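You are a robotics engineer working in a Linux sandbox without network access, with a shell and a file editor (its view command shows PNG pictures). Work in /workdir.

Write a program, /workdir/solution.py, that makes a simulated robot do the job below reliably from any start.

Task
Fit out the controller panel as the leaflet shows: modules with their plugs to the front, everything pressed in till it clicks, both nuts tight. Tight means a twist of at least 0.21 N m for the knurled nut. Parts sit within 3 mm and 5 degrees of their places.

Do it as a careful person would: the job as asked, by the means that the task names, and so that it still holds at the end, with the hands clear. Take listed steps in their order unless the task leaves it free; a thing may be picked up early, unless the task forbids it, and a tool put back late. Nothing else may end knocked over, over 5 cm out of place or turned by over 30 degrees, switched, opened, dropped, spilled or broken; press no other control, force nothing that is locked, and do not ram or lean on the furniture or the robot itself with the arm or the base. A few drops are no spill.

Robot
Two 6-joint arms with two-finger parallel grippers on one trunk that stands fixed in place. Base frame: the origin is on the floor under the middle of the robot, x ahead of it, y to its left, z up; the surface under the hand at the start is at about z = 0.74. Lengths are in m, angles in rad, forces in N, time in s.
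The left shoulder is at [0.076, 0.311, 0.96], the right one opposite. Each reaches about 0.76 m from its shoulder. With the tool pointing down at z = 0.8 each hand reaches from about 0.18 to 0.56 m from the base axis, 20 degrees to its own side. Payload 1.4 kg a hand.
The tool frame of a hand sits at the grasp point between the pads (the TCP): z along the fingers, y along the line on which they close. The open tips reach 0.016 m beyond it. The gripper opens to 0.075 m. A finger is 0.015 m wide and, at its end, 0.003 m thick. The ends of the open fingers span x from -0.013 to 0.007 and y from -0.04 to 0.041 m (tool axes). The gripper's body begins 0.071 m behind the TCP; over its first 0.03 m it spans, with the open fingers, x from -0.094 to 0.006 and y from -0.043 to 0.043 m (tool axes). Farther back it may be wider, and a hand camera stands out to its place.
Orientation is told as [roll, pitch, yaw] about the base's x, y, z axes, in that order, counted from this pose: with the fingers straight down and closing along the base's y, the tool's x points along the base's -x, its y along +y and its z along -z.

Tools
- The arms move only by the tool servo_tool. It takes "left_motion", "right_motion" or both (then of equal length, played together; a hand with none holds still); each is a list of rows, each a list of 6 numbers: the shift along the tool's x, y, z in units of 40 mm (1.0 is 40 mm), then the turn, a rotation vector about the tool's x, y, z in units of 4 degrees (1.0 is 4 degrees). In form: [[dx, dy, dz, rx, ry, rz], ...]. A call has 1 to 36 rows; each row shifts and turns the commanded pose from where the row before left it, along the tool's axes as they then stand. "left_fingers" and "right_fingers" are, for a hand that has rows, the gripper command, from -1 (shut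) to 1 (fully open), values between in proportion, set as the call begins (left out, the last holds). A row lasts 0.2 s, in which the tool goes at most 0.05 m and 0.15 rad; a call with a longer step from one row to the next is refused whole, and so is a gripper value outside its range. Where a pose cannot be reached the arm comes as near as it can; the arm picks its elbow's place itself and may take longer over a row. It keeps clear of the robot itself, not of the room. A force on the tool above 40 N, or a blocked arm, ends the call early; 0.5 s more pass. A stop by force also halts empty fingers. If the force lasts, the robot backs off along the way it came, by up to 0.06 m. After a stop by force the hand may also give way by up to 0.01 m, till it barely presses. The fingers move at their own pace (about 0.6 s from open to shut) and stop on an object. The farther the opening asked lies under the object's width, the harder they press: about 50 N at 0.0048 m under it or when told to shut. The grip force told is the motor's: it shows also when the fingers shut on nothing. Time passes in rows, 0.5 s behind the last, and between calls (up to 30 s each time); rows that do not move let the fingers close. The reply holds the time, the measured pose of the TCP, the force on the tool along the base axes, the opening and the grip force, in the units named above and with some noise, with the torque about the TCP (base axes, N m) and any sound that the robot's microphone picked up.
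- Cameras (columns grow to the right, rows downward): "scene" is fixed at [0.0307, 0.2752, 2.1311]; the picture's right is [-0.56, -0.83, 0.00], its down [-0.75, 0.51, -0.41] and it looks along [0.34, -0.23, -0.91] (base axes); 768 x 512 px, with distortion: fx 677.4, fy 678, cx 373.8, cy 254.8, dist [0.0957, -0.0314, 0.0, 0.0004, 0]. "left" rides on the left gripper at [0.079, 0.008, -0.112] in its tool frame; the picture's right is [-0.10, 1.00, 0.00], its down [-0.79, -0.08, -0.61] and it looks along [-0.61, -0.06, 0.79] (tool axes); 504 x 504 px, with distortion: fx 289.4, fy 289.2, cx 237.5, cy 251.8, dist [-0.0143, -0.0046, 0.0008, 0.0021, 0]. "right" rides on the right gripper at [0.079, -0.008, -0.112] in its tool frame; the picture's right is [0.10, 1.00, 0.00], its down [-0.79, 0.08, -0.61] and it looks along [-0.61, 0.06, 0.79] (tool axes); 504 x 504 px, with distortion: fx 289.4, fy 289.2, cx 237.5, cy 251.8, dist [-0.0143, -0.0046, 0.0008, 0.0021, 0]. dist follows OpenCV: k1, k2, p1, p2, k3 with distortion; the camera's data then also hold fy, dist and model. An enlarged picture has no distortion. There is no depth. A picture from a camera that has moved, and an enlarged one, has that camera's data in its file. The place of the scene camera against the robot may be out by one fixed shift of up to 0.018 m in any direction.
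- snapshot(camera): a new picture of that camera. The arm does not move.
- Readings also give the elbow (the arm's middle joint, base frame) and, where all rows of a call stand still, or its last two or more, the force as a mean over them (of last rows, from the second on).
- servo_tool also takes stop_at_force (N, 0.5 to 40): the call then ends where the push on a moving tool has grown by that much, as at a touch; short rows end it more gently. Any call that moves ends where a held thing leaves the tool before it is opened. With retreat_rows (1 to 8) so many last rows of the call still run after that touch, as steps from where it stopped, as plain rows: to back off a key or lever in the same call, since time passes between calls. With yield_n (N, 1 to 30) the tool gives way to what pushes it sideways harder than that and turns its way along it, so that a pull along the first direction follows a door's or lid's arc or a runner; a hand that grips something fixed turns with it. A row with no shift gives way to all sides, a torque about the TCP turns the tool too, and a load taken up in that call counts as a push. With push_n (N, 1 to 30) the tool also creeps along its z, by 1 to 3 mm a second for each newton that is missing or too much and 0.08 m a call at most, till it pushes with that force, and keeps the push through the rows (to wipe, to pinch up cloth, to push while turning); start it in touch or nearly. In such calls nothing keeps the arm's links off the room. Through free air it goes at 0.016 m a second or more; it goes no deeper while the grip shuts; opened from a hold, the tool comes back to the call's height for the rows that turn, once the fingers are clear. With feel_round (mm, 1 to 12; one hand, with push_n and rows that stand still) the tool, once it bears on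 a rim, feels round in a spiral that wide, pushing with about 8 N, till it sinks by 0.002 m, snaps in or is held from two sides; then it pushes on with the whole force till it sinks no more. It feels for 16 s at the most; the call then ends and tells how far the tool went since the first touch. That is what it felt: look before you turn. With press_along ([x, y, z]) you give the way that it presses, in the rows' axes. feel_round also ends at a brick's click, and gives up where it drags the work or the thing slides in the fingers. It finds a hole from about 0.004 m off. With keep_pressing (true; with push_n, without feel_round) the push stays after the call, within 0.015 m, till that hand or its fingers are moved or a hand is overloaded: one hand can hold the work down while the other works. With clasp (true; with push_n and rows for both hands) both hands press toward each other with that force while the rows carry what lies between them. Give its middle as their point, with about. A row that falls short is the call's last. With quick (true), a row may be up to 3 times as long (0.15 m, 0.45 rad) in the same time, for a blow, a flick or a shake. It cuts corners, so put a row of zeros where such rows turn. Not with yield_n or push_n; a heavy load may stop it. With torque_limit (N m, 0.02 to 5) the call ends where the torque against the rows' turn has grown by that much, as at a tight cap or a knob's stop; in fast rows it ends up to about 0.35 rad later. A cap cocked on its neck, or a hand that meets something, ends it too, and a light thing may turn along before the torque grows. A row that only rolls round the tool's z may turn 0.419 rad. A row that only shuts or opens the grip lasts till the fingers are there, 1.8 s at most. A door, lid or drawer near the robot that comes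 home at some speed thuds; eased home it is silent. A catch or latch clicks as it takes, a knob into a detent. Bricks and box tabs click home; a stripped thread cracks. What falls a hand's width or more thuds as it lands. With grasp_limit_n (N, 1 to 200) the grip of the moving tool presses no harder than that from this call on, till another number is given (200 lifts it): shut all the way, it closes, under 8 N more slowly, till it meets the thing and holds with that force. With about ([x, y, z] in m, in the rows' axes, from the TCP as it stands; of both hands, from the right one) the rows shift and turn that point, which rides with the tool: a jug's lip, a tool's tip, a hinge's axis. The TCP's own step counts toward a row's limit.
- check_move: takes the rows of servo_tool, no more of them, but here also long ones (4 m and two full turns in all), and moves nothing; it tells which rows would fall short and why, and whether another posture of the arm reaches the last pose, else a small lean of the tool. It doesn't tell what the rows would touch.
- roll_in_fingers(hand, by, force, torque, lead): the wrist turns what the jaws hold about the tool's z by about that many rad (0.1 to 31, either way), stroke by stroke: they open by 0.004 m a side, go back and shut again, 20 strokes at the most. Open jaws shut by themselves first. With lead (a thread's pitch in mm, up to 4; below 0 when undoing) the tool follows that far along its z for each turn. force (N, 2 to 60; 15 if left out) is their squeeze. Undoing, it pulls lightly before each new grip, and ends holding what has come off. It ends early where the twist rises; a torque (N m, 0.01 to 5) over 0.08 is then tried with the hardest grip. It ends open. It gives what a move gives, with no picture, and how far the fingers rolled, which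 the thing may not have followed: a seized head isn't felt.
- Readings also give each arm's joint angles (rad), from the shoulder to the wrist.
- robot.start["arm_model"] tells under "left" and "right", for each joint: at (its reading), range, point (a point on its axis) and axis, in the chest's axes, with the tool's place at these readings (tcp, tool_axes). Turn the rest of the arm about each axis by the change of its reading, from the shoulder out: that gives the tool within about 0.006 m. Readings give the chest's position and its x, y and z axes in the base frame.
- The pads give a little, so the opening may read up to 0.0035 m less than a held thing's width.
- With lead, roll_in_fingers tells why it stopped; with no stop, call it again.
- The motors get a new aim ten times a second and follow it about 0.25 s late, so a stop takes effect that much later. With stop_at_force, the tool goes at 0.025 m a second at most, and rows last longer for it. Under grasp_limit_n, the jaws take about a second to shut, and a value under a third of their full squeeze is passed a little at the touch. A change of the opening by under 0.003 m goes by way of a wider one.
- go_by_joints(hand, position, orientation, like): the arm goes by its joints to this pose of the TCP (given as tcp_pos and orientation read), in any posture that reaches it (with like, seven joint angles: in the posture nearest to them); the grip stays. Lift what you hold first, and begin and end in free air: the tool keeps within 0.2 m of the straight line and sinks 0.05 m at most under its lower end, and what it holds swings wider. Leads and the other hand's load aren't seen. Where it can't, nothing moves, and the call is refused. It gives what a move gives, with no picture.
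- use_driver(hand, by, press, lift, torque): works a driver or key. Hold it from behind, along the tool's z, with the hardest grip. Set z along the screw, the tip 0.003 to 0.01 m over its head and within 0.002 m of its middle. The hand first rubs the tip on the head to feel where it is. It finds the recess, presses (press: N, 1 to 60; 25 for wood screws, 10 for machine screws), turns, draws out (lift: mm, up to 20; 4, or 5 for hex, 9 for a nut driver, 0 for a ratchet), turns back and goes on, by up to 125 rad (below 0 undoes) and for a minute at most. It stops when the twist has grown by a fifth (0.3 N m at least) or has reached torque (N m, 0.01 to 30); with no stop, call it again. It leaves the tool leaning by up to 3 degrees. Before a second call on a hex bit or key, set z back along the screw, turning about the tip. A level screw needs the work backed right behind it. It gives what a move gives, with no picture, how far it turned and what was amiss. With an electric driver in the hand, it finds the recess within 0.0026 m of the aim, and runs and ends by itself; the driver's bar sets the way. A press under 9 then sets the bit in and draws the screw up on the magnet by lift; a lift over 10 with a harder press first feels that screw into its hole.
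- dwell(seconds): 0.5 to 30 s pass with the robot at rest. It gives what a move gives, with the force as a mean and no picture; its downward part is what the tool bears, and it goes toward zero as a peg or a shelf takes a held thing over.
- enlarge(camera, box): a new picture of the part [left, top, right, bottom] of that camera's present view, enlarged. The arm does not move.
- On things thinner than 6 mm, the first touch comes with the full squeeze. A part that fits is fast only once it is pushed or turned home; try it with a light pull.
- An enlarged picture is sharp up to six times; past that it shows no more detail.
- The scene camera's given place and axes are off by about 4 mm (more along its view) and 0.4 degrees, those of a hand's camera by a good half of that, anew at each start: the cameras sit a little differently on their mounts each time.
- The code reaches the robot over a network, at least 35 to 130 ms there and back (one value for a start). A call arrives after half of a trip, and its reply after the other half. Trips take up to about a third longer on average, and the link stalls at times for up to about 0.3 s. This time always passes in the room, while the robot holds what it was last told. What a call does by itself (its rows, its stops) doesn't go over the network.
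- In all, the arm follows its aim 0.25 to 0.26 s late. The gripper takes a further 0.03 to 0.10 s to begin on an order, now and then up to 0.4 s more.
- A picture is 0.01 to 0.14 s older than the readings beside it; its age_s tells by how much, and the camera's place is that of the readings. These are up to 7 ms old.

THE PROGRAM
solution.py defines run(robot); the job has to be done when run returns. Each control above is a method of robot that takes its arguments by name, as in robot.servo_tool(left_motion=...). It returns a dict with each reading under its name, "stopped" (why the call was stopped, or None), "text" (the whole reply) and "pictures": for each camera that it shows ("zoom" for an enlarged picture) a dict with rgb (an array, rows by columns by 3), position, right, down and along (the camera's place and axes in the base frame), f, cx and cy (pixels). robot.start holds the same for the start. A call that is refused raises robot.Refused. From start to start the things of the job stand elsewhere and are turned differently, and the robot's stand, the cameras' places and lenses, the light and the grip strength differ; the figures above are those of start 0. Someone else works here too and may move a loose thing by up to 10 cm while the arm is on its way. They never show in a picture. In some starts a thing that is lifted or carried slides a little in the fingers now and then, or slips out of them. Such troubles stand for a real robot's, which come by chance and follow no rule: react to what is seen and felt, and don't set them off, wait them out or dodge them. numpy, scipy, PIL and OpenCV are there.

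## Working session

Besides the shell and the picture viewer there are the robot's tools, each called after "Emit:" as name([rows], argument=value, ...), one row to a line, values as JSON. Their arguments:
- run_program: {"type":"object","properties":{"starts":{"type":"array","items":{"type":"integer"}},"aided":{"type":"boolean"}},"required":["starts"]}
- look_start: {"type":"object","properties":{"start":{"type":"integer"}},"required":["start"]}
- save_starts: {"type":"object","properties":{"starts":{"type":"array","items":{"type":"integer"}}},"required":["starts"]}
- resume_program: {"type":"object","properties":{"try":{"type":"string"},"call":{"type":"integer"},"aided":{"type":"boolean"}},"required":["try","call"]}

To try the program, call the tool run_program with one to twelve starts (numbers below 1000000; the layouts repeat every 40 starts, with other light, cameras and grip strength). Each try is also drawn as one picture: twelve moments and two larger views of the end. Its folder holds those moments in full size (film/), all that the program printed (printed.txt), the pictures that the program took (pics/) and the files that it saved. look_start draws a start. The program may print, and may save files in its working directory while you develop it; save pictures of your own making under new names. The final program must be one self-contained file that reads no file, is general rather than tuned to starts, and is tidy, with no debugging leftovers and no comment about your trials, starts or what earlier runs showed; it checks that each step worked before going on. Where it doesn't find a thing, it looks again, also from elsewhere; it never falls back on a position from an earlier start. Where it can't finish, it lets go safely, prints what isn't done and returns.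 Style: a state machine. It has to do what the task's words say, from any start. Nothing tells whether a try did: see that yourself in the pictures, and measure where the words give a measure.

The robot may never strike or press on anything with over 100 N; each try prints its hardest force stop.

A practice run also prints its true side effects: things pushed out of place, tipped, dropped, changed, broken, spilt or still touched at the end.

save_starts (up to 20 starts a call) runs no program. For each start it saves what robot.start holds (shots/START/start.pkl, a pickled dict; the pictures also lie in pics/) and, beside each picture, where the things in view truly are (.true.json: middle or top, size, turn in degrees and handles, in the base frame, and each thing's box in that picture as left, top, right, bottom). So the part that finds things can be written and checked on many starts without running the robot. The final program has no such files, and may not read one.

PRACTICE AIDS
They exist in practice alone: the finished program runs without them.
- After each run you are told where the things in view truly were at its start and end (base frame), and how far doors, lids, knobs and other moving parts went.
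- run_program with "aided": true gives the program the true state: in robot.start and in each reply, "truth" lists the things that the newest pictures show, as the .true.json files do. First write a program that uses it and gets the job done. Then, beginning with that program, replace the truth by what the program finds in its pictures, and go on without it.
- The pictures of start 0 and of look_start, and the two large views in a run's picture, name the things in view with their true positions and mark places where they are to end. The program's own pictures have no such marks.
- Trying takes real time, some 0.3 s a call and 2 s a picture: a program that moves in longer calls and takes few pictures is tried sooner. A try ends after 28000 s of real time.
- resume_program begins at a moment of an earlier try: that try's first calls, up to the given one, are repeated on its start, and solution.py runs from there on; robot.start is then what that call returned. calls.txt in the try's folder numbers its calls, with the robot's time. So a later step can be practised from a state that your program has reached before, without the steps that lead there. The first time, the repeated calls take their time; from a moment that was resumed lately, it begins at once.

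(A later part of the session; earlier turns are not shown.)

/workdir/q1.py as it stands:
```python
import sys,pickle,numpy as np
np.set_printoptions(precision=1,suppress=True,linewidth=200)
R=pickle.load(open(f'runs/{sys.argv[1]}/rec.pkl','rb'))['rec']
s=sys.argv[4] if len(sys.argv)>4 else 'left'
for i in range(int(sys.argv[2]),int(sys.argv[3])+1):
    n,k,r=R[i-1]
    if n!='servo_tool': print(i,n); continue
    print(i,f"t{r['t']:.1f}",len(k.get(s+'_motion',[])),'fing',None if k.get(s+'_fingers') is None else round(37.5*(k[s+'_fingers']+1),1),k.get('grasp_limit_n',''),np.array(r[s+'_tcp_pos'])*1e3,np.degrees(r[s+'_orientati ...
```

```bash
cd /workdir && python q1.py 013_start11 653 654 right; python q1.py 016_start18 56 57 right;  python q1.py 018_start1 732 733 right; awk '/== plan tin bar/,/GIVING/' runs/019_start9/log.txt | grep -v -E "search|fit#|== (choose|tour|recover|plan|approach)|cpu" | cut -c1-210 | head -60
```

```text
653 t1049.8 15 fing None  [612.4 -87.6 853.6] [ -0.1 -53.1  72.7] op 0.0 gf 43.4 F [ 0.  -1.3  0.7]  stopped in row 9 (right hand): the held thing left
654 t1051.1 1 fing 8.0 200 [612.9 -89.2 854. ] [ -0.1 -53.1  72.6] op 8.0 gf 0.1 F [-1.   0.2 -0.5]  
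56 t100.1 15 fing None  [ 638.3 -252.8  886. ] [  1.1 -41.3  43.6] op 0.0 gf 40.6 F [5.6 0.3 1.8]  stopped in row 7 (right hand): the held thing left
57 t101.4 1 fing 8.0 200 [ 638.3 -254.5  885.3] [  1.  -41.   43.4] op 8.2 gf 0.2 F [-2.8  0.3 -0.5]  
732 t1240.5 18 fing None  [ 646.8 -236.8  885.7] [ -1.1 -37.7  -3. ] op 0.0 gf 39.0 F [ 0.4 -0.7  0.8] thud stopped in row 9 (right hand): the held thing left
733 t1241.7 1 fing 8.0 200 [ 647.1 -240.5  885.7] [ -1.2 -37.7  -3.4] op 8.0 gf 0.1 F [-4.3  0.1 -1.7]  
[29 48s]     tin bar right lean 50 from -49 to 90 tip [26. -0.  2.] skew 45 seat dz 8 cost 11.6
[29 48s]     tug right tool [ -4.9   0.5  16.8   6.4 139.9  -2.3] hooked True spot [-78.   -1.7   5. ] way [-81.7  57.6   0. ] cost 6.2 bar [ 679.1 -288.4  744.4   -0.3    0.4   85.8]
[29 48s] == drag tin bar
[38 66s]     bar now [ 637.6 -259.9  745.    -1.6   -1.2   86. ]
[38 66s] == look_around tin bar
[40 69s]     tin bar [ 623. -248.  743.   -2.    1.   70.]
[40 69s]     tin bar right lean 50 from 40 to 90 tip [28.  0.  2.] skew 30 seat dz 0 cost 11.7
[40 69s]     tug right tool [ -5.6   4.7  16.1 -70.7 124.6 -26.4] hooked True spot [-75.5  -1.3   5. ] way [-87.4 -48.5   0. ] cost 5.4 bar [ 623.  -247.9  742.7   -1.6    0.7   69.9]
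[40 69s] == drag tin bar
[49 90s]     bar now [ 583.9 -274.3  740.5   -1.2   -0.3   70.7]
[49 90s] == look_around tin bar
[51 94s]     tin bar [ 624. -249.  743.   -1.    0.   71.]
[51 94s]     tin bar right lean 50 from 41 to 90 tip [28.  0.  2.] skew 30 seat dz 0 cost 12.5
[51 94s]     tug right tool [ -5.6   4.7  16.1 -70.3 124.9 -26.6] hooked True spot [-76.9  -2.    5. ] way [-96.   27.9   0. ] cost 5.6 bar [ 624.  -249.5  742.6   -1.5    0.5   70.5]
[51 94s] == drag tin bar
[60 115s]     bar now [ 579.6 -236.7  740.9   -1.3   -0.4   70.8]
[60 115s] == look_around tin bar
[62 119s]     tin bar [ 624. -249.  742.   -2.    1.   70.]
[62 119s]     tin bar right lean 50 from 40 to 90 tip [28.  0.  2.] skew 30 seat dz 0 cost 12.8
[65 127s] == pick tin bar
[73 138s] == look_around tin bar
[75 141s]     tin bar [ 621. -248.  743.   -2.    1.   72.]
[75 141s]     brass nut right lean 20 from -48 to -45 tip [-3.  3.  2.] skew 0 stand [ 360. -120.  740.    0.    0.    0.] cost 4.7
[78 150s] == look_around brass nut
[80 154s]     brass nut [ 499. -370.  740.    0.    0.   -0.]
[80 154s]     tin bar right lean 50 from 42 to 90 tip [28.  0.  2.] skew 30 seat dz 0 cost 13.5
[83 160s] == pick tin bar
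[91 171s] == look_around tin bar
[94 176s]     tin bar [ 622. -247.  740.   -1.   -1.   76.]
[94 176s]     tin bar right lean 50 from 46 to 90 tip [28.  0.  2.] skew 30 seat dz 0 cost 14.1
[97 182s] == pick tin bar
[102 187s]    >> servo_tool stopped in row 1 (right hand): the force on the tool passed its limit at 40 N (the readings are from after the stop); the commanded pose is now the measured one stopped in row 1 (rig
[102 187s]     TROUBLE stopped in row 1 (right hand): the force on the tool passed its limit at 40 N (the readings are from after the stop); the commanded pose is now the measured one
[105 192s] == look_around tin bar
[107 195s]     tin bar [ 625. -247.  740.   -1.   -0.   73.]
[107 195s]     tin bar right lean 50 from 43 to 90 tip [28.  0.  2.] skew 30 seat dz 0 cost 15.5
[110 202s] == pick tin bar
[119 213s] == look_around tin bar
[121 217s]     tin bar [ 618. -249.  745.   -0.   -1.   75.]
[121 217s]     tin bar right lean 50 from 45 to 90 tip [29.  0. -2.] skew 30 seat dz 0 cost 14.9
[124 225s] == pick tin bar
[133 238s] == look_around tin bar
[135 242s]     tin bar [ 626. -245.  741.   -2.    0.   71.]
[135 242s]     tin bar right lean 45 from 56 to 90 tip [-0.  0.  1.] skew 15 seat dz 0 cost 12.2
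[138 248s] == pick tin bar
[145 257s]     DROP tin bar pick [ 634.7 -246.5  772.3   -2.3   -2.2   58.9]
[147 260s]     TROUBLE the part slipped out of the fingers
[149 263s] == find tin bar
[160 268s]     tin bar [ 627. -243.  743.    1.   -1.   74.]
[160 268s]     tin bar [ 627. -243.  743.    1.   -1.   74.]
[160 268s] == finish tin bar
[160 268s] !!!! GIVING UP on tin bar
```

```bash
cd /workdir && cat t14.py; cat dev.py | head -30; sed -n '/^class Fit/,$p' src/b_vis.py
```

```text
from t13 import *
def bar_at(x,y,yaw,roll,z=None,pitch=0):
    T=frame((x*MM,y*MM,0),turn(UP*yaw*DEG)@turn([0,pitch*DEG,0])@turn([roll*DEG,0,0]))@shift(z=-4)
    return raised(T,TABLE_Z+(z or 0)*MM-apply(T,bar_shape(PAINT['tin']).corners)[:,2].min())
for n,poses in ((10,[(697,-254,-83,-33),(695,-252,53,90),(680,-274,43,90),(710,-255,-83,0)]),(17,[(692,-277,-101,-29),(655,-330,41,0)]),(19,[(708,-222,-94,0)]),(4,[(773,-217,-97,0),(689,-257,81,0)]),(18,[(712,-250,-99,0)]),(12,[(670,-152,-111,0,0,5)]),(1,[(671,-246,-128,0,0,5)]),(0,[(667,-255,-88,0,10)])):
    j=job(n)
    for p in j.parts[:17]: j.part=p; j.fitted()
    bar=j.parts[17]
    for a in poses:
        bar.lies(bar_at(*a),doubt_of(2,2)); j.tries.clear(); o=f'{n} {a} z-axis {bar.pose[:3,2].round(1)}:'; t=time.time()
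        for k in range(4):
            s=j.plan().__name__
            if s=='drag':
                g=j.tug; o+=f"\n     {'HOOK' if g.hooked else 'PUSH'} {g.hand.side[0]} lean{np.degrees(np.arccos(-g.tool[2,2])):.0f} roll{np.degrees(np.arcsin(g.tool[2,1])):.0f} at {(g.start(0)@np.r_[FINGER_TIP*MM,1]*1e3).round()[:3]} way{(g.way[:2]*1e3).round()} c{g.cost:.1f}"; j.tries['drag']+=1
                bar.pose=g.trail(g.spot,g.way)[-1] if g.hooked else frame((*(bar.middle+15*MM*unit(g.way))[:2],TABLE_Z))@yawed(yaw_of(bar.pose)); continue
            o+='\n     '+desc(j.move,bar); break
        print(o,f'{time.time()-t:.0f}s',flush=True)
import json, pickle, glob, os, time, sys
_src=''.join(open(f).read() for f in sorted(glob.glob('/workdir/src/[a-y]_*.py')))
exec(compile(_src,'ALL','exec'))
open('/workdir/v/ALL.py','w').write(_src)
from mont import mont
np.set_printoptions(precision=2,suppress=True,linewidth=200)
def load(path):
    c=json.load(open(path+'.json')); c['rgb']=cv2.imread(path+'.png')[:,:,::-1]; return c
def overlay(pic,items,scale=1,gain=1.0):
    im=np.clip(255*(pic.rgb[:,:,::-1]/255)**gain,0,255).astype(np.uint8).copy()
    if scale!=1: im=cv2.resize(im,None,fx=scale,fy=scale,interpolation=cv2.INTER_CUBIC)
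    for it in items:
        shape,pose=it[:2]; others=it[2] if len(it)>2 else ()
        o=Outline(pic,shape,pose,others)
        if not len(o): continue
        o.measure(3,1.0); m,w=o.match(pose,1.8)
        for p,ww in zip(o.pixels,w):
            cv2.circle(im,tuple((((p+.5)*scale-.5)*16).round().astype(int).tolist()),14,(0,255,255) if ww>.3 else (255,0,255),-1,cv2.LINE_AA,4)
    return im
def pr(T): return np.r_[T[:3,3]*1e3,turn_of(T[:3,:3])/DEG]
def mmdeg(v): return np.r_[v[:3]*1e3,v[3:]/DEG]
def firmness(*a): return np.linalg.inv(doubt_of(*a))
class Fit:
    """A pose found in pictures: with the share of its outline that was met, and its uncertainty."""

    def __init__(self, pose, score=0.0, count=0, doubt=None):
        self.pose, self.score, self.count, self.doubt = pose, score, count, doubt


def doubt_of(shifts, turns, axes=None):
    """The covariance of a pose that is good to so many mm and degrees along the given axes."""
    sigma = np.r_[np.broadcast_to(shifts, 3) * MM, np.broadcast_to(turns, 3) * DEG]
    both = np.kron(np.eye(2), np.eye(3) if axes is None else axes)
    return both @ np.diag(sigma ** 2) @ both.T


def fit_pose(pictures, shape, start, doubt, others=(), reaches=(10, 5, 3), guess=None, pivot=None):
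    """Draws a shape's edges onto the colour steps of the pictures, held near a guess with this doubt."""
    prior = np.linalg.inv(doubt)
    guess = start if guess is None else guess
    anchor = np.zeros(3) if pivot is None else apply(inv(guess), pivot)
    pose = start
    for reach in reaches:
        outlines = [o for o in (Outline(p, shape, pose, others) for p in pictures) if len(o)]
        if sum(map(len, outlines)) < 12:
            return Fit(pose)
        for outline in outlines:
            outline.measure(round(reach * outline.picture.grain), 1.0 if reach < 8 else 1.3)
        for width in np.geomspace(0.8 * reach, max(1.0, 0.2 * reach), 6):
            centre = apply(pose, anchor)
            away = np.r_[apply(guess, anchor) - centre, gap(pose, guess)[3:]]
            normal, pull = prior.copy(), prior @ away
            for outline in outlines:
                miss, weight = outline.match(pose, width * outline.picture.grain)
                slopes = outline.slopes(pose, centre)
                weighted = slopes.T * (weight * outline.trust / (1.0 + 0.5 * width ** 2) / outline.picture.grain)
                normal += weighted @ slopes
                pull += weighted @ miss
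            pose = nudged(pose, np.linalg.solve(normal, pull), centre)
    met = np.concatenate([np.minimum(o.match(pose, 1.8 * o.picture.grain)[1] / 0.45, 1) * o.trust for o in outlines])
    score = met.sum() / sum(o.trust.sum() for o in outlines)
    return Fit(pose, score, len(met), np.linalg.inv(normal))


def sweep(picture, shape, guesses, doubt, pivot, others=(), keep=3):
    """Slides the guesses across the picture as far as the doubt allows; gives the poses that match best."""
    tried = []
    for guess in guesses:
        outline = Outline(picture, shape, guess, others, limit=200)
        if len(outline) < 12:
            continue
        root = np.linalg.cholesky(doubt)
        points = apply(guess, outline.points)
        moves = np.array([picture.project(apply(nudged(np.eye(4), 0.1 * step, pivot), points)) - outline.pixels
                          for step in root.T]) / 0.1
        drift = moves.mean(1)
        _, sizes, ways = np.linalg.svd((moves - drift[:, None]).reshape(6, -1).T, full_matrices=False)
        radius = np.clip(3 * np.linalg.norm(drift, 2), 5, 70)
        count = min(3, int(sizes[0] / np.sqrt(len(points)) / max(1.5, radius / 15)))
        for share in np.linspace(-2, 2, 2 * count + 1) if count else [0]:
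            step = root @ (share * (ways[0] - np.linalg.pinv(drift.T) @ drift.T @ ways[0]))
            tried.append((nudged(guess, step, pivot), root @ np.linalg.pinv(drift.T), radius))
    if not tried:
        return []
    radius = max(entry[2] for entry in tried)
    scale = max(1.0, radius / 22)
    smooth = cv2.GaussianBlur(picture.rgb, (0, 0), 1.1 * scale)
    level = np.linalg.norm(smooth, axis=2)[..., None] + 90
    dx, dy = (cv2.Sobel(smooth, cv2.CV_32F, *d, scale=scale / 8) / level for d in ((1, 0), (0, 1)))
    tensor = np.dstack([(dx * dx).sum(2), (dx * dy).sum(2), (dy * dy).sum(2)])
    ticks = np.arange(-radius, radius + 0.1, 1.5 * scale)
    slides = np.stack(np.meshgrid(ticks, ticks), -1)
    paints, found = {}, []
    for pose, follow, _ in tried:
        outline = Outline(picture, shape, pose, others, limit=200)
        if len(outline) < 12:
            continue
        spots = outline.pixels + slides[:, :, None, :]
        nx, ny = outline.normal.T
        t = picture.sample(spots, tensor)
        across = t[..., 0] * nx * nx + 2 * t[..., 1] * nx * ny + t[..., 2] * ny * ny
        vote = np.maximum(3 * across - 2 * (t[..., 0] + t[..., 2]), 0)
        vote = np.sqrt(vote / (vote + 0.035 ** 2)) * picture.inside(spots, 0)
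        for colour in np.unique(outline.colour, axis=0):
            if tuple(colour) not in paints:
                paints[tuple(colour)] = likeness(smooth, colour).astype(np.float32)
            own = (outline.colour == colour).all(1)
            inner = spots[:, :, own] - outline.normal[own] * (1.5 + 1.5 * scale)
            vote[:, :, own] *= picture.sample(inner, paints[tuple(colour)])
        score = (vote * outline.trust).sum(2) / (outline.trust.sum() + 8)
        for row, column in np.argwhere((score == ndimage.maximum_filter(score, 7)) & (score > 0.6 * score.max())):
            found.append((score[row, column], nudged(pose, follow @ slides[row, column], pivot)))
    return [pose for _, pose in sorted(found, key=lambda entry: -entry[0])[:keep]]


def find_pose(pictures, shape, guess, doubt, pivot, others=(), good=0.8):
    """Fits a shape at the guess and, unless that is plainly right, wherever else the doubt lets it be."""
    def merit(fit):
        miss = gap_at(guess, fit.pose, pivot)
        return fit.score - 0.01 * np.clip(miss @ np.linalg.solve(doubt, miss) - 8, 0, 25)

    fits = [fit_pose(pictures, shape, guess, doubt, others, pivot=pivot)]
    if fits[0].score < good:
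        fits += [fit_pose(pictures, shape, start, doubt, others, (12, 7, 4, 3), guess, pivot)
                 for start in sweep(pictures[0], shape, [guess], doubt, pivot, others)]
    return max(fits, key=merit)
```

```bash
cd /workdir; ls; wc -l src/*; cat src/h_job.py
```

```text
an10.py
an11.py
an12.py
an13.py
an14.py
an15.py
an16.py
an17.py
an18.py
an19.py
an2.py
an20.py
an21.py
an22.py
an23.py
an24.py
an25.py
an26.py
an3.py
an4.py
an5.py
an6.py
an7.py
an8.py
an9.py
ana1.py
at1.py
at2.py
at3.py
at4.py
at5.py
at6.py
ba0.py
ba1.py
ba2.py
ba3.py
bal.py
build.py
dev.py
devtail.py
e1.py
e2.py
e3.py
e4.py
ed.py
fake.py
feas.py
fing0.py
fing1.py
kin.py
lg.sh
lib0.py
lib1.py
mont.py
ov.py
p1.py
pics
plan.py
plan_f.py
plan_keep.py
plot.py
pm0.py
pm1.py
pm2.py
pm3.py
pw.py
q1.py
q10.py
q11.py
q12.py
q2.py
q3.py
q4.py
q5.py
q6.py
q7.py
q8.py
q9.py
raw.py
runs
sd0.py
sd1.py
sd2.py
seq.py
shots
show.sh
sid.py
sid2.py
solution.py
src
src_011
src_013
src_014
src_016
src_017
src_018
src_019
start0
starts.py
sv.py
sv2.py
t1.py
t10.py
t11.py
t12.py
t13.py
t14.py
t2.py
t3.py
t4.py
t5.py
t6.py
t7.py
t8.py
t9.py
tb.py
tp.py
v
x1.py
x2.py
x3.py
xcommon.py
   125 src/a_geo.py
   366 src/b_vis.py
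   253 src/c_parts.py
   286 src/d_arm.py
   342 src/e_hand.py
   186 src/f_find.py
   357 src/g_plan.py
   698 src/h_job.py
  2613 total


# ---------------------------------------------------------------- the job

FOUND = 0.56
CLICK_FORCES = (16, 20, 24)
TOP_GRIP = 6.5
AWKWARD = 6.0
TIGHT, TWIST_DOUBT = 0.21, 0.2


class Job:
    """The state machine. Each state is a method that does one step, checks it and gives the next state."""

    def __init__(self, robot):
        self.robot = robot
        self.panel = Thing("panel", panel_shape())
        self.parts = parts_list(self.panel)
        self.waiting = list(self.parts)
        self.done = []
        self.fixtures = [Thing("plug rack", rack_shape(192, 9)), Thing("fuse rack", rack_shape(114, 14)),
                         Thing("rest", rest_shape())]
        self.things = [self.panel] + self.fixtures + self.waiting
        self.hands = [Hand(robot, side, self.things) for side in HANDS]
        self.scene_fix = np.eye(4)
        self.ghosts = []
        self.hunches = {}
        self.failures = []
        self.tugs = []
        self.tries = collections.Counter()
        self.part = self.hand = self.planner = self.move = self.origin = None
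        self.descent = self.miss = self.tug = self.strokes = self.heights = None
        self.inspected = False

    def run(self):
        state = self.survey
        while state is not None:
            self.tries[state.__name__] += 1
            if self.tries[state.__name__] > (80 if state in (self.land, self.adjust, self.push, self.screw) else 12):
                state = self.finish
            try:
                state = state()
            except (Trouble, self.robot.Refused) as trouble:
                print(f"{state.__name__}: {trouble}")
                state = None if state == self.finish else self.recover

    # ------------------------------------------------------------ looking

    def scene_view(self):
        """The scene camera's view of the work area, sharpened by enlarged pictures, with both arms out of the way."""
        for hand in self.hands:
            hand.park()
        whole = Picture(self.robot.snapshot(camera="scene")["pictures"]["scene"])
        pixels = whole.project([(x, y, TABLE_Z + 0.02) for x in (0.31, 0.83) for y in (-0.48, 0.48)])
        low, high = pixels.min(0).clip(0, whole.size), pixels.max(0).clip(0, whole.size)
        size = whole.size * whole.focal[0] * 0.75 * MM / np.linalg.norm(whole.eye - (0.57, 0, TABLE_Z))
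        counts = np.ceil((high - low) / (0.9 * size)).astype(int)
        pictures = [whole]
        for corner in itertools.product(*map(np.linspace, low, high - size, counts)):
            reply = self.robot.enlarge(camera="scene", box=[int(v) for v in np.r_[corner, corner + size]])
            pictures.append(Picture(reply["pictures"]["zoom"]))
        for picture in pictures:
            picture.pose = self.scene_fix @ picture.pose
        return Overview(pictures)

    def search_for(self, things, view, doubt, ghosts=()):
        """Searches a view for the things, the larger and the brighter ones first, and notes those that it shows."""
        order = ["module", "rack", "bar", "relay", "fuse", "plug", "nut", "rest"]
        old = {thing: thing.pose for thing in things}
        for thing in things:
            thing.pose = None
        for thing in sorted(things, key=lambda thing: (order.index(thing.name.split()[-1]), "white" not in thing.name)):
            fit = search(view, thing, [other for other in self.things if other.pose is not None] + list(ghosts))
            lenience = 0.04 * min(self.tries["find"], 3) * (old[thing] is None)
            if fit.score > (FOUND - lenience if thing.loose else 0.35):
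                thing.lies(fit.pose, fit.doubt + doubt)
            elif fit.score > 0.35:
                self.hunches[thing] = fit.pose[:2, 3]
        for kind in (MODULE, PLUG):
            self.tell_grey_from_white([part for part in self.waiting if part in things and part.pose is not None
                                       and part.kind is kind and part.colour in ("grey", "white")], view)
        for thing, pose in old.items():
            if thing.pose is None and pose is not None and not any(
                    other.pose is not None and other.loose and np.linalg.norm(other.pose[:3, 3] - pose[:3, 3]) < 15 * MM
                    for other in self.things):
                thing.pose = pose

    @staticmethod
    def tell_grey_from_white(pair, view):
        if len(pair) == 2:
            grey, white = (view.lightness(part.shape, part.pose) for part in pair)
            if grey > 1.1 * white > 20:
                pair[0].pose, pair[1].pose = pair[1].pose, pair[0].pose

    def search_by_hand(self, hand, point):
        """Looks down on a point of the table with a hand's camera and searches there for what is missing."""
        self.use(hand)
        picture = hand.look_at(np.asarray(point))
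        hand.sight(self.panel, picture)
        picture.pose = hand.pose @ hand.mount
        missing = [thing for thing in self.things if thing.pose is None]
        self.search_for(missing, Overview([picture]), doubt_of((6, 6, 1), (0.5, 0.5, 2)))
        return picture

    def use(self, hand):
        self.hand = hand
        for other in self.hands:
            if other is not hand:
                other.park()

    def survey(self):
        """Finds the panel, and by it how the scene camera truly stands, and then all other things."""
        view = self.scene_view()
        fit = search(view, self.panel, [])
        if fit.score < 0.45:
            return self.survey_by_hand
        seen = fit_pose([view], self.panel.shape, fit.pose, doubt_of((10, 10, 12), (0.5, 0.5, 1)), (), (7, 4, 3, 3)).pose
        self.panel.lies(frame((*seen[:2, 3], TABLE_Z)) @ yawed(yaw_of(seen)), doubt_of(0.15, 0.07))
        self.scene_fix = self.panel.pose @ inv(seen)
        view.pose = self.scene_fix @ view.pose
        for things in (self.things[1:], [part for part in self.waiting if part.kind is BAR]):
            self.search_for(things, view, doubt_of((2.5, 2.5, 0.3), (0.3, 0.3, 2)))
        return self.calibrate

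    def survey_by_hand(self):
        """Looks for the panel with the hands' cameras, where the scene camera doesn't show it."""
        for hand, y in itertools.product(self.hands, (0.05, 0.25)):
            self.use(hand)
            fit = search(Overview([hand.look_at(np.array([0.55, y * hand.way]))]), self.panel, [])
            if fit.score > 0.4:
                self.panel.lies(frame((*fit.pose[:2, 3], TABLE_Z)) @ yawed(yaw_of(fit.pose)), doubt_of(0.15, 0.07))
                return self.calibrate
        return self.finish

    def calibrate(self):
        """Lets each hand learn how its camera sits and how far its arm is out, by looking at the panel."""
        for hand in self.hands:
            self.use(hand)
            hand.calibrate()
            seen = 0
            for x, y, z, lean in ((-105, 100, 190, 10), (-25, 30, 140, 35)):
                hand.travel(self.panel.pose @ shift(x, y * hand.way, z) @ leaning(0, lean * DEG), FULL_OPENING, 3)
                seen += hand.sight(self.panel, hand.picture())
            if not seen:
                return self.survey
        return self.tour

    def find(self):
        """Looks for all waiting parts anew with the scene camera."""
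        self.search_for(list(self.waiting), self.scene_view(), doubt_of((3, 3, 0.3), (0.3, 0.3, 2)), self.ghosts)
        return self.tour

    def tour(self):
        """Goes over the table with the hands' cameras while a part is missing; first to where it seemed to show."""
        for part in self.waiting:
            spot = self.hunches.pop(part, None)
            if part.pose is None and spot is not None:
                self.search_by_hand(self.hands[int(spot[1] < 0)], spot)
        spots = [(0.52, 0.32), (0.68, 0.3), (0.55, 0.03), (0.36, 0.12), (0.36, 0.42)]
        aside = turned_about(UP, 2.4 * self.tries["tour"], np.array([0.03, 0, 0]))[:2]
        for (x, y), hand in itertools.product(spots, self.hands):
            if all(part.pose is not None for part in self.waiting):
                break
            self.search_by_hand(hand, (x, y * hand.way) + aside)
        return self.choose

    def look_around(self):
        """The part isn't where it was known to be: looks for it around there, on the table and up on the panel."""
        hand, part = self.hand, self.part
        ghost = Thing("ghost", part.shape, True).lies(part.pose)
        part.pose = None
        picture = self.search_by_hand(hand, ghost.pose[:2, 3])
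        if np.linalg.norm(ghost.pose[:2, 3] - part.goal[:2, 3]) < 25 * MM:
            fit = hand.find(part, picture, ghost.pose, doubt_of(5, 5), ghost.pose[:3, 3])
            if fit.score > PLAIN:
                part.lies(fit.pose, fit.doubt + doubt_of(2, 1))
        if part.pose is not None:
            return self.choose
        self.ghosts = self.ghosts[-3:] + [ghost]
        return self.find

    # ------------------------------------------------------------ choosing

    def choose(self):
        """Takes up the next part in the leaflet's order; of two like parts, the one that is easier to get."""
        if any(hand.popped for hand in self.hands):
            return self.inspect
        if not self.waiting:
            return self.finish
        if self.waiting[0].kind is BAR and not self.inspected:
            return self.inspect
        self.part = part = self.waiting[0]
        twin = next((other for other in self.waiting[1:] if other.name == part.name and other.pose is not None), None)
        if twin is not None:
            efforts = []
            for _ in range(2):
                efforts.append(self.effort(part))
                self.swap(part, twin)
            if efforts[1] < efforts[0] or part.pose is None:
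                self.swap(part, twin)
        return self.find if part.pose is None else self.way_home() or self.plan

    def effort(self, part):
        if part.pose is not None and np.linalg.norm(part.pose[:2, 3] - part.goal[:2, 3]) < 10 * MM:
            return 0.0
        move = None if part.pose is None else self.plan_for(part).next_move()
        return np.inf if move is None else move.cost

    def way_home(self):
        """The state that brings the part home if it already stands in its place."""
        if self.part.started and self.tries["press"] < 6:
            return self.reach_nut if self.part.kind is NUT else self.press
        return None

    @staticmethod
    def swap(part, twin):
        part.pose, part.doubt, twin.pose, twin.doubt = twin.pose, twin.doubt, part.pose, part.doubt

    def plan_for(self, part, things=None):
        return Planner(self.hands, part, self.things if things is None else things, self.failures)

    def plan(self):
        """Finds a move for the next part. Where that is awkward, the bar is pulled nearer or room is made first."""
        self.part = part = self.waiting[0]
        self.planner = self.plan_for(part)
        self.move = move = self.planner.next_move()
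        in_vain = [tug for tug in self.tugs if np.linalg.norm(gap(tug.origin, part.pose)[:3]) < 12 * MM
                   and abs(tilt_of(tug.origin) - tilt_of(part.pose)) < ASLANT]
        if part.kind is BAR and (move is None or self.hard_to_grip(move) and len(in_vain) < 2 and len(self.tugs) < 8):
            self.tug = Drag(self.hands, part, self.things, in_vain)
            if np.isfinite(self.tug.cost):
                return self.drag
        if move is None or move.cost > AWKWARD and self.tries["set_down"] < 3:
            self.make_room(np.inf if move is None else move.cost)
        return self.find if self.move is None else self.approach

    def hard_to_grip(self, move):
        """Whether the bar doesn't lie flat, or the fingers would have to turn it far where they have little hold."""
        bar = self.part
        return tilt_of(bar.pose) > ASLANT or move.skew > 20 * DEG and (bar.on_table or len(self.failures) > 2)

    def make_room(self, cost):
        """Where a much easier move is barred by loose parts, plans to take the worst of these out of the way."""
        easy = self.plan_for(self.part, [thing for thing in self.things if not thing.loose]).next_move()
        if easy is None or easy.cost > cost - 2.5:
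            return
        least = self.plan_for(self.part, []).hindrance(easy)
        harms = {other: self.plan_for(self.part, [other]).hindrance(easy) - least
                 for other in self.waiting[1:] if other.pose is not None}
        for other in sorted((other for other in harms if harms[other] > 0.8), key=harms.get, reverse=True):
            planner = self.plan_for(other)
            move = planner.move_aside()
            if move is not None and move.cost < cost + 3:
                self.part, self.planner, self.move = other, planner, move
                return

    def drag(self):
        """Pulls the bar nearer or pushes it over."""
        hand, part, tug = self.tug.hand, self.part, self.tug
        self.use(hand)
        hand.travel(tug.start(32), 0)
        self.origin = part.pose
        for height in (12, 2 * tug.hooked):
            if not hand.sight(part, hand.picture()):
                return self.look_around
            if self.has_moved(10, 8):
                return self.plan
            hand.glide([tug.start(height)], 0.25)
        self.tugs.append(tug)
        tug.run()
        hand.lift(35)
        self.failures.clear()
        return self.look_around

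    # ------------------------------------------------------------ picking up

    def above(self, height):
        """The tool's pose for the planned grip, raised till the fingertips are so many mm over the part."""
        pose = self.part.footing @ self.move.entry
        top = apply(self.part.pose, self.part.shape.corners)[:, 2].max()
        return raised(pose, top + height * MM - apply(pose, PAD * MM)[:, 2].min())

    def approach(self):
        """Goes over the part and makes sure that it is still there."""
< truncated lines 418-528 >
    def sunk(self, miss):
        """How many mm the part is in at such a miss; for the bar, at its higher end."""
        return -miss[2] / MM - BAR_HOLE * abs(miss[3]) * (self.part.kind is BAR)

    def land(self):
        """Lands the part lightly on its socket and looks whether it is in, or near enough to be pushed in."""
        kind, descent = self.part.kind, self.descent
        descent.run()
        pose = self.hand.load_in_place()
        if pose is None:
            return self.back_off
        self.miss = gap(self.over_seat(0), pose)
        if np.linalg.norm(self.miss[:2]) > 12 * MM or self.miss[2] > 10 * MM:
            return self.back_off
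        if kind is NUT and self.sunk(self.miss) > 5:
            return self.push
        if kind is NUT:
            # It rests on the stud, so what height it seems to have is an error along the line of sight.
            sight = pose[:3, 3] - (self.hand.pose @ self.hand.mount)[:3, 3]
            self.miss[:2] -= sight[:2] / min(sight[2], -np.linalg.norm(sight[:2])) * np.clip(self.miss[2], -2 * MM, MM)
            return self.adjust
        aside = np.abs(self.miss[:2] - descent.spot).max() / MM + abs(self.miss[5]) * BAR_HOLE * (kind is BAR)
        return self.push if self.sunk(self.miss) > 1.5 or aside < 1.5 + 0.1 * descent.runs else self.adjust

    def adjust(self):
        if self.descent.runs >= (12 if self.part.kind is NUT else 8):
            return self.back_off
        self.descent.take_out(self.miss)
        return self.land

    def back_off(self):
        """Lifts the part off to begin again, every other time with a new grip."""
        self.hand.relax()
        self.hand.lift(25)
        return self.hover if self.tries["back_off"] % 2 else self.set_down

    def push(self):
        """Pushes the part in, harder and with a wiggle if need be. One that came in aslant only goes partway."""
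        hand, kind, descent = self.hand, self.part.kind, self.descent
        aslant = tilt_of(self.move.target) > 1 * DEG
        if kind is BAR:
            forces, depth, enough, least = (6, 7), kind.touch, 14, 9
        elif kind is NUT:
            forces, depth, enough, least = (5, 5), kind.touch - kind.catch, 7.5, 5.5
        elif aslant:
            forces, depth, enough, least = (7, 8), kind.touch - kind.catch, 3, 2.5
        else:
            forces, depth, enough, least = CLICK_FORCES, kind.touch, np.inf, min(3.5, kind.touch - kind.catch - 0.3)
        aside = self.miss[:2] - descent.spot
        sunk, righting = self.sunk(self.miss), np.zeros(2)
        for i, force in enumerate(forces):
            if sunk > 1.5:
                step, steer = np.r_[righting, (2 - depth) * MM], (0, 0)
            else:
                step, steer = np.zeros(3), -2 * aside / max(np.linalg.norm(aside), 1 * MM)
            descent.press(force, step, steer, 1.5 * (i > 0), 0.15 * (i > 0 and kind is BAR))
            if hand.heard("snap"):
                return self.let_go
            pose = hand.load_in_place()
            miss = self.miss if pose is None else gap(self.over_seat(0), pose)
            if np.linalg.norm(miss[:2]) > 8 * MM:
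                return self.back_off
            sunk = sunk if pose is None else self.sunk(miss)
            if kind is MODULE and pose is not None and not aslant:
                righting = np.clip(2 * gap_at(pose, self.over_seat(0), hand.pose[:3, 3])[:2], -6 * MM, 6 * MM)
            if sunk > enough or i > 0 and sunk < least:
                break
        if sunk < least:
            return self.adjust
        return self.regrip if aslant else self.let_go

    def regrip(self):
        """Takes the module that stands aslant in its bay by its very top, where the fingers clear its neighbour."""
        hand, part = self.hand, self.part
        hand.relax()
        part.lies(hand.pose @ hand.hold, doubt_of(2, 2))
        goal = hand.pose
        hand.release(5)
        for look in range(4):
            excess, goal_excess = ((part.kind.height - TOP_GRIP) * MM - apply(inv(part.pose) @ pose, PAD * MM)[:, 2].min()
                                   for pose in (hand.pose, goal))
            if look and abs(excess) < 1.2 * MM:
                break
            hand.glide([frame(part.pose[:3, 2] * goal_excess) @ goal], 0.2)
            picture = hand.close_up(part, part.pose)
            fit = hand.find(part, picture, part.pose, doubt_of(2, 2), hand.pose[:3, 3])
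            part.pose = fit.pose if fit.score > SEEN else part.pose
        hand.send(hand.aim, 0, still=2)
        if abs(hand.opening - self.move.width + 1) > 3:
            hand.grip(self.move.width + 5)
            hand.lift(25)
            return self.check
        hand.load, hand.hold = part, inv(hand.pose) @ part.pose
        picture = hand.close_up(part, part.pose, part.goal)
        hand.sight(self.panel, picture, part.goal[:3, 3])
        hand.sight_load(picture, 2, 2)
        self.move.target = part.goal
        self.miss = gap(self.over_seat(0), hand.pose @ hand.hold)
        self.descent = Descent(hand, self.over_seat(0) @ inv(hand.hold), self.over_seat(0)[:3, 3])
        return self.push

    def let_go(self):
        """Opens the fingers and lifts them off; beside a module's neighbour, no wider than need be."""
        hand, part = self.hand, self.part
        hand.relax()
        part.lies(hand.pose @ hand.hold, doubt_of(2, 2))
        if part.kind is MODULE:
            hand.release(3.5, -part.goal[:3, 1] * MM)
        else:
            hand.release(5)
        hand.lift(32)
        return self.reach_nut if part.kind is NUT else self.check

    def check(self):
        """Looks whether the part sits in its place, and whether it has clicked."""
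        hand, part = self.hand, self.part
        seat = part.nearest_seat(part.pose)
        picture = hand.close_up(part, seat, raised(seat, 10 * MM))
        hand.sight(self.panel, picture, seat[:3, 3])
        clicked = hand.heard("snap")
        shares = (0,) if clicked else (0, 0.5, 1) if part.kind is BAR else (0.8,)
        fit = max((hand.find(part, picture, between(seat, part.pose, share), doubt_of((1, 1, 3), 2), seat[:3, 3])
                   for share in shares), key=lambda fit: fit.score)
        if fit.score < (PLAIN if part.kind is BAR else SEEN):
            return self.fitted if clicked else self.look_around
        part.pose = fit.pose
        off = part.off_seat(fit.pose)
        if not part.started:
            return self.fitted if clicked and off[2] < 4.5 * MM else self.plan
        level = part.kind is BAR and tilt_of(fit.pose) < 1.5 * DEG
        if clicked or off[2] < 1.5 * MM and (level or self.tries["press"] >= 3):
            return self.fitted
        return self.way_home() or self.plan

    def press(self):
        """Presses a part home that stands in its place. The fingertips stand apart on it, so that it can't rock."""
        part = self.part
        length, width, _ = np.ptp(part.shape.solids[0][2], axis=0) / MM
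        opening = max(width - 11, 0)
        spot = np.array([np.clip(70 * part.pose[2, 0], -length / 5, length / 5), 0, part.kind.height]) * MM
        top = apply(part.pose, spot)
        righting = (apply(part.nearest_seat(part.pose), spot) - top) * (1, 1, 0)
        tools = [leaning(yaw_of(self.panel.pose) + yaw * DEG, lean * DEG)
                 for yaw in range(-30, 31, 15) for lean in range(10, 61, 5)]
        poses = np.array([frame(top) @ shift(*-apply(tool, FINGER_TIP)) @ tool for tool in tools])
        terrain = Terrain([thing for thing in self.things if thing is not part])
        costs = [strain(hand, raised(poses, 2 * MM), opening, terrain) + (hand is not self.hand)
                 + 3 * poses[:, 2, 2] + np.abs(poses[:, 0, 1]) for hand in self.hands]
        if not np.isfinite(costs).any():
            return self.plan
        side, best = np.unravel_index(np.argmin(costs), np.shape(costs))
        hand = self.hands[side]
        self.use(hand)
        hand.travel(raised(poses[best], 16 * MM), opening)
        hand.sight(self.panel, hand.picture(), top)
        descent = Descent(hand, poses[best], top)
        hand.sounds.clear()
        descent.run()
        for i, force in enumerate((8, 8) if part.kind is BAR else CLICK_FORCES[:2]):
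            if not hand.heard("snap"):
                descent.press(force, 0.6 * righting, wiggle=1.5 * i)
        hand.relax()
        hand.glide([raised(hand.pose, 20 * MM)], 0.4, 40)
        return self.check

    # ------------------------------------------------------------ the nuts

    def measure_nut(self):
        """How many mm the nut stands over its seat; None where it isn't seen on its stud."""
        hand, part = self.hand, self.part
        picture = hand.close_up(part, part.pose, part.goal)
        hand.sight(self.panel, picture, part.pose[:3, 3])
        fit = hand.find(part, picture, part.pose, doubt_of((0.7, 0.7, 2.5), 1), part.pose[:3, 3])
        if fit.score < 0.8 * SEEN:
            return None
        part.pose = raised(part.goal, fit.pose[2, 3] - part.goal[2, 3])
        return (part.pose[2, 3] - part.goal[2, 3]) / MM

    def reach_nut(self):
        """Brings the open fingers around the nut on its stud."""
        part = self.part
        part.lies(raised(part.goal, np.clip(part.pose[2, 3] - part.goal[2, 3], 0, NUT.catch * MM)), doubt_of(2, 2))
        self.strokes = Strokes(self.hands, part, Terrain([thing for thing in self.things if thing is not part]))
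        self.use(self.strokes.hand)
        self.hand.travel(self.strokes.start(NUT.catch + 22), Strokes.OPENING)
        height = self.measure_nut()
        if height is None:
            return self.look_around
        self.hand.glide([self.strokes.start(height + 6)], 0.3)
        self.hand.sight(self.panel, self.hand.close_up(part, part.pose), part.pose[:3, 3])
        self.hand.glide([self.strokes.start(height)], 0.2)
        self.heights = [height]
        return self.tighten if height < 1.5 and self.tries["screw"] > 8 else self.screw

    def screw(self):
        """Gives the nut a stroke and watches it sink."""
        heights = self.heights
        self.strokes.line_up(heights[-1])
        self.strokes.turn(heights[-1])
        self.strokes.go_back(heights[-1])
        height = self.measure_nut()
        if height is None:
            self.hand.lift(30)
            return self.reach_nut
        heights.append(height)
        return self.tighten if len(heights) > 2 and heights[-3] - height < 0.4 and height < 1.5 else self.screw

    def tighten(self):
        """Twists the nut tight; screws on where it turns out not to be down yet."""
        height = self.heights[-1]
        self.strokes.line_up(height)
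        twist = self.strokes.tighten()
        if twist < max(Strokes.FIRM - 0.05 * (self.tries["tighten"] - 1), TIGHT + TWIST_DOUBT):
            self.strokes.go_back(height)
            return self.screw
        print(f"A nut stands a twist that reads {twist:.2f} N m.")
        self.hand.grip(Strokes.OPENING)
        self.hand.lift(40)
        return self.fitted

    def fitted(self):
        """Counts the part as one with the panel from now on."""
        self.done.append(self.part)
        self.assemble(self.done)
        self.waiting.remove(self.part)
        self.things.remove(self.part)
        self.tries.clear()
        self.failures.clear()
        return self.choose

    def assemble(self, parts):
        self.panel.shape = functools.reduce(lambda shape, part: shape.joined(part.shape, part.seat), parts,
                                            panel_shape())

    def inspect(self):
        """Looks over the parts that have clicked in, and puts those that have come loose back on the list."""
        self.inspected = not any(part.kind.foot for part in self.waiting)
        plugged = [part.colour for part in self.done if part.kind is PLUG]
        bare = [part for part in self.done if not (part.kind is MODULE and part.colour in plugged)]
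        for row in filter(None, ([part for part in bare if part.kind is kind] for kind in (MODULE, PLUG, RELAY, FUSE))):
            aside = np.mean([part.seat[1, 3] for part in row]) / MM
            hand = self.hands[0 if aside > -10 else 1]
            self.use(hand)
            hand.travel(self.panel.pose @ shift(-90, aside, 135) @ leaning(0, 20 * DEG), FULL_OPENING, 3)
            hand.sight(self.panel, hand.picture())
            for part in row:
                self.assemble([other for other in self.done if other is not part])
                if not self.still_home(part):
                    self.done.remove(part)
                    self.things.append(part)
                    self.waiting = sorted(self.waiting + [part], key=self.parts.index)
                self.assemble(self.done)
        for hand in self.hands:
            hand.popped = False
        return self.choose

    def still_home(self, part):
        """Whether a part is still pressed in; if not, notes where it is."""
        hand, seat = self.hand, part.goal
        picture = hand.close_up(part, seat, raised(seat, 10 * MM))
        hand.sight(self.panel, picture, seat[:3, 3])
        fit = hand.find(part, picture, raised(seat, 1.5 * MM), doubt_of((0.7, 0.7, 3), 1.5), seat[:3, 3])
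        part.lies(fit.pose if fit.score > SEEN else None, doubt_of(2, 2))
        return fit.count < 30 or fit.score > 0.3 and (fit.score < SEEN or part.off_seat(fit.pose)[2] < 2.6 * MM)

    # ------------------------------------------------------------ trouble and the end

    def recover(self):
        """After a move was cut short or the load was lost: backs off upward and carries on from there."""
        hand = self.hand
        if hand is None or self.panel.pose is None:
            return self.survey
        if hand.load and hand.heard("snap"):
            return self.let_go
        opening = None if hand.load else min(hand.opening + 8, FULL_OPENING)
        if hand.overstretched:
            hand.fold_back()
        hand.send(hand.q + hand.lag[:, 0], opening, grasp_limit_n=200)
        hand.glide([hand.aloft(raised(hand.pose, 20 * MM))], 0.5)
        if hand.load:
            return self.carry
        lying = self.part in self.waiting and self.part.pose is not None and not self.part.started
        return self.look_around if lying else self.choose

    def finish(self):
        """Tells what isn't done, puts down what a hand still holds and takes both hands away."""
        if self.waiting:
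            print("Not done:", ", ".join(part.name for part in self.waiting))
        else:
            print("The panel is fitted out.")
        with contextlib.suppress(Trouble, self.robot.Refused):
            if self.hand is not None and self.hand.load:
                self.set_down()
        for hand, _ in itertools.product(self.hands, range(3)):
            with contextlib.suppress(Trouble, self.robot.Refused):
                if not hand.parked:
                    hand.release(8)
                    hand.park()


def run(robot):
    Job(robot).run()
```

```bash
cd /workdir; sed -n 255,385p src/h_job.py
```

```text
                return

    def drag(self):
        """Pulls the bar nearer or pushes it over."""
        hand, part, tug = self.tug.hand, self.part, self.tug
        self.use(hand)
        hand.travel(tug.start(32), 0)
        self.origin = part.pose
        for height in (12, 2 * tug.hooked):
            if not hand.sight(part, hand.picture()):
                return self.look_around
            if self.has_moved(10, 8):
                return self.plan
            hand.glide([tug.start(height)], 0.25)
        self.tugs.append(tug)
        tug.run()
        hand.lift(35)
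        self.failures.clear()
        return self.look_around

    # ------------------------------------------------------------ picking up

    def above(self, height):
        """The tool's pose for the planned grip, raised till the fingertips are so many mm over the part."""
        pose = self.part.footing @ self.move.entry
        top = apply(self.part.pose, self.part.shape.corners)[:, 2].max()
        return raised(pose, top + height * MM - apply(pose, PAD * MM)[:, 2].min())

    def approach(self):
        """Goes over the part and makes sure that it is still there."""
        hand, part, move = self.move.hand, self.part, self.move
        self.use(hand)
        openings = np.minimum(move.span + np.array([18, 13, 8]), FULL_OPENING)
        costs = strain(hand, np.array([part.footing @ move.entry] * 3), openings, self.planner.terrain)
        hand.travel(self.above(25), openings[np.argmin(costs + [0, 0.3, 1])])
        self.origin = part.pose
        if not hand.sight(part, hand.picture()):
            self.failures.append(move)
            return self.look_around
        return self.way_home() or (self.plan if self.has_moved(8, 10) else self.pick)

    def has_moved(self, shifts, turns):
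        """Whether the part lies more than so many mm or degrees from where the move was planned for it."""
        moved = gap(self.origin, self.part.pose)
        return np.linalg.norm(moved[:3]) > shifts * MM or np.linalg.norm(moved[3:]) > turns * DEG

    def pick(self):
        """Lowers the fingers around the part, shuts them and lifts it. For a flat one they bear on the table."""
        hand, part, move = self.hand, self.part, self.move
        self.failures.append(move)
        hand.sounds.clear()
        for height in (6, 3):
            hand.glide([self.above(height)], 0.5 if height > 3 else 0.2)
            if not hand.sight_closely(part):
                return self.look_around
            if self.has_moved(15, 20):
                return self.plan
            aside = (inv(self.above(height)) @ hand.pose)[1, 3] / MM
            if abs(aside) < (hand.opening - move.span) / 2 - 2.5:
                break
        entry = part.footing @ move.entry
        hand.glide([entry], 0.2)
        short = gap(entry, hand.pose)[2]
        if short > 1.5 * MM:
            hand.glide([raised(entry, -0.5 * short)], 0.2)
        if gap(entry, hand.pose)[2] > 5 * MM:
            hand.lift(30)
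            return self.plan
        if part.on_table and apply(entry, PAD * MM)[:, 2].min() < TABLE_Z + 4.5 * MM:
            force = -UP * (8 if part.kind is BAR else 2.5)
            hand.send(hand.aim + np.outer((0.5, 1), hand.bend(hand.q, force, entry[:3, 3])))
        slide = (inv(hand.pose) @ entry)[:3, 3] * (1, 0, 1)
        with contextlib.suppress(Blocked):
            hand.send(hand.aim, 0, still=3)
        if not move.width - 4.5 < hand.opening < move.width + 7:
            hand.relax()
            hand.grip(min(move.span + 12, FULL_OPENING))
            hand.lift(30)
            return self.look_around
        hand.load, hand.hold = part, frame(slide) @ inv(move.held)
        self.origin, part.pose = part.footing, None
        hand.lift(45, 0.5)
        if hand.reading("finger_force") < 15:
            part.pose = self.origin
            hand.release(12)
            hand.lift(25)
            return self.look_around
        hand.search_load(hand.close_up(part, hand.pose @ hand.hold), 3)
        return self.carry

    def carry(self):
        """Chooses where to take the part, as it now lies in the fingers."""
        ready = self.part is self.waiting[0] and (self.hand.holds_firmly or self.tries["set_down"] > 3)
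        self.move = self.planner.load_to_seat(self.hand) if ready else None
        return self.set_down if self.move is None else self.hover

    def set_down(self):
        """Stands the part on the table, to be taken anew."""
        hand, part = self.hand, self.part
        stand = self.planner.load_to_stand(hand)
        move = stand or self.planner.load_to_table(hand)
        target = self.origin if move is None else move.target
        hand.travel(raised(target, 25 * MM) @ inv(hand.hold))
        hand.sight_load(hand.close_up(part, hand.pose @ hand.hold), 3, 4)
        hand.glide([raised(target, 14 * MM) @ inv(hand.hold)], 0.3)
        Descent(hand, target @ inv(hand.hold), target[:3, 3]).run(2.0)
        hand.relax()
        spot = (hand.pose @ hand.hold)[:3, 3]
        part.lies(frame((*spot[:2], target[2, 3]), target[:3, :3]), doubt_of((6, 6, 0.5), (0.7, 0.7, 4)))
        hand.release(8)
        hand.lift(30)
        return self.choose if stand else self.look_around

    # ------------------------------------------------------------ fitting

    def over_seat(self, height):
        """The part's pose so many mm above where it first touches the panel."""
        part, target = self.part, self.move.target
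        return raised(target, part.goal[2, 3] + (part.kind.touch + height) * MM - target[2, 3])

    def hover(self):
        """Brings the part over its seat and measures both."""
        hand, part = self.hand, self.part
        point = self.over_seat(0)[:3, 3]
        steps = np.array([(0, 0, 32), (0, -14, 32), (0, 14, 32), (0, 0, 50), (0, 0, 70)])
        poses = np.array([shift(*self.panel.pose[:3, :3] @ step) @ self.over_seat(0) for step in steps])
        costs = (self.planner.terrain.crowding(poses, part.shape.skin) + [0, 0.3, 0.3, 1.2, 1.8]
                 + lenient_strain(hand, poses @ inv(hand.hold), round(hand.opening), self.planner.terrain))
        hand.travel(poses[costs.argmin()] @ inv(hand.hold))
        picture, hold = hand.picture(), hand.hold
        seen = hand.search_load(picture, 2)
```

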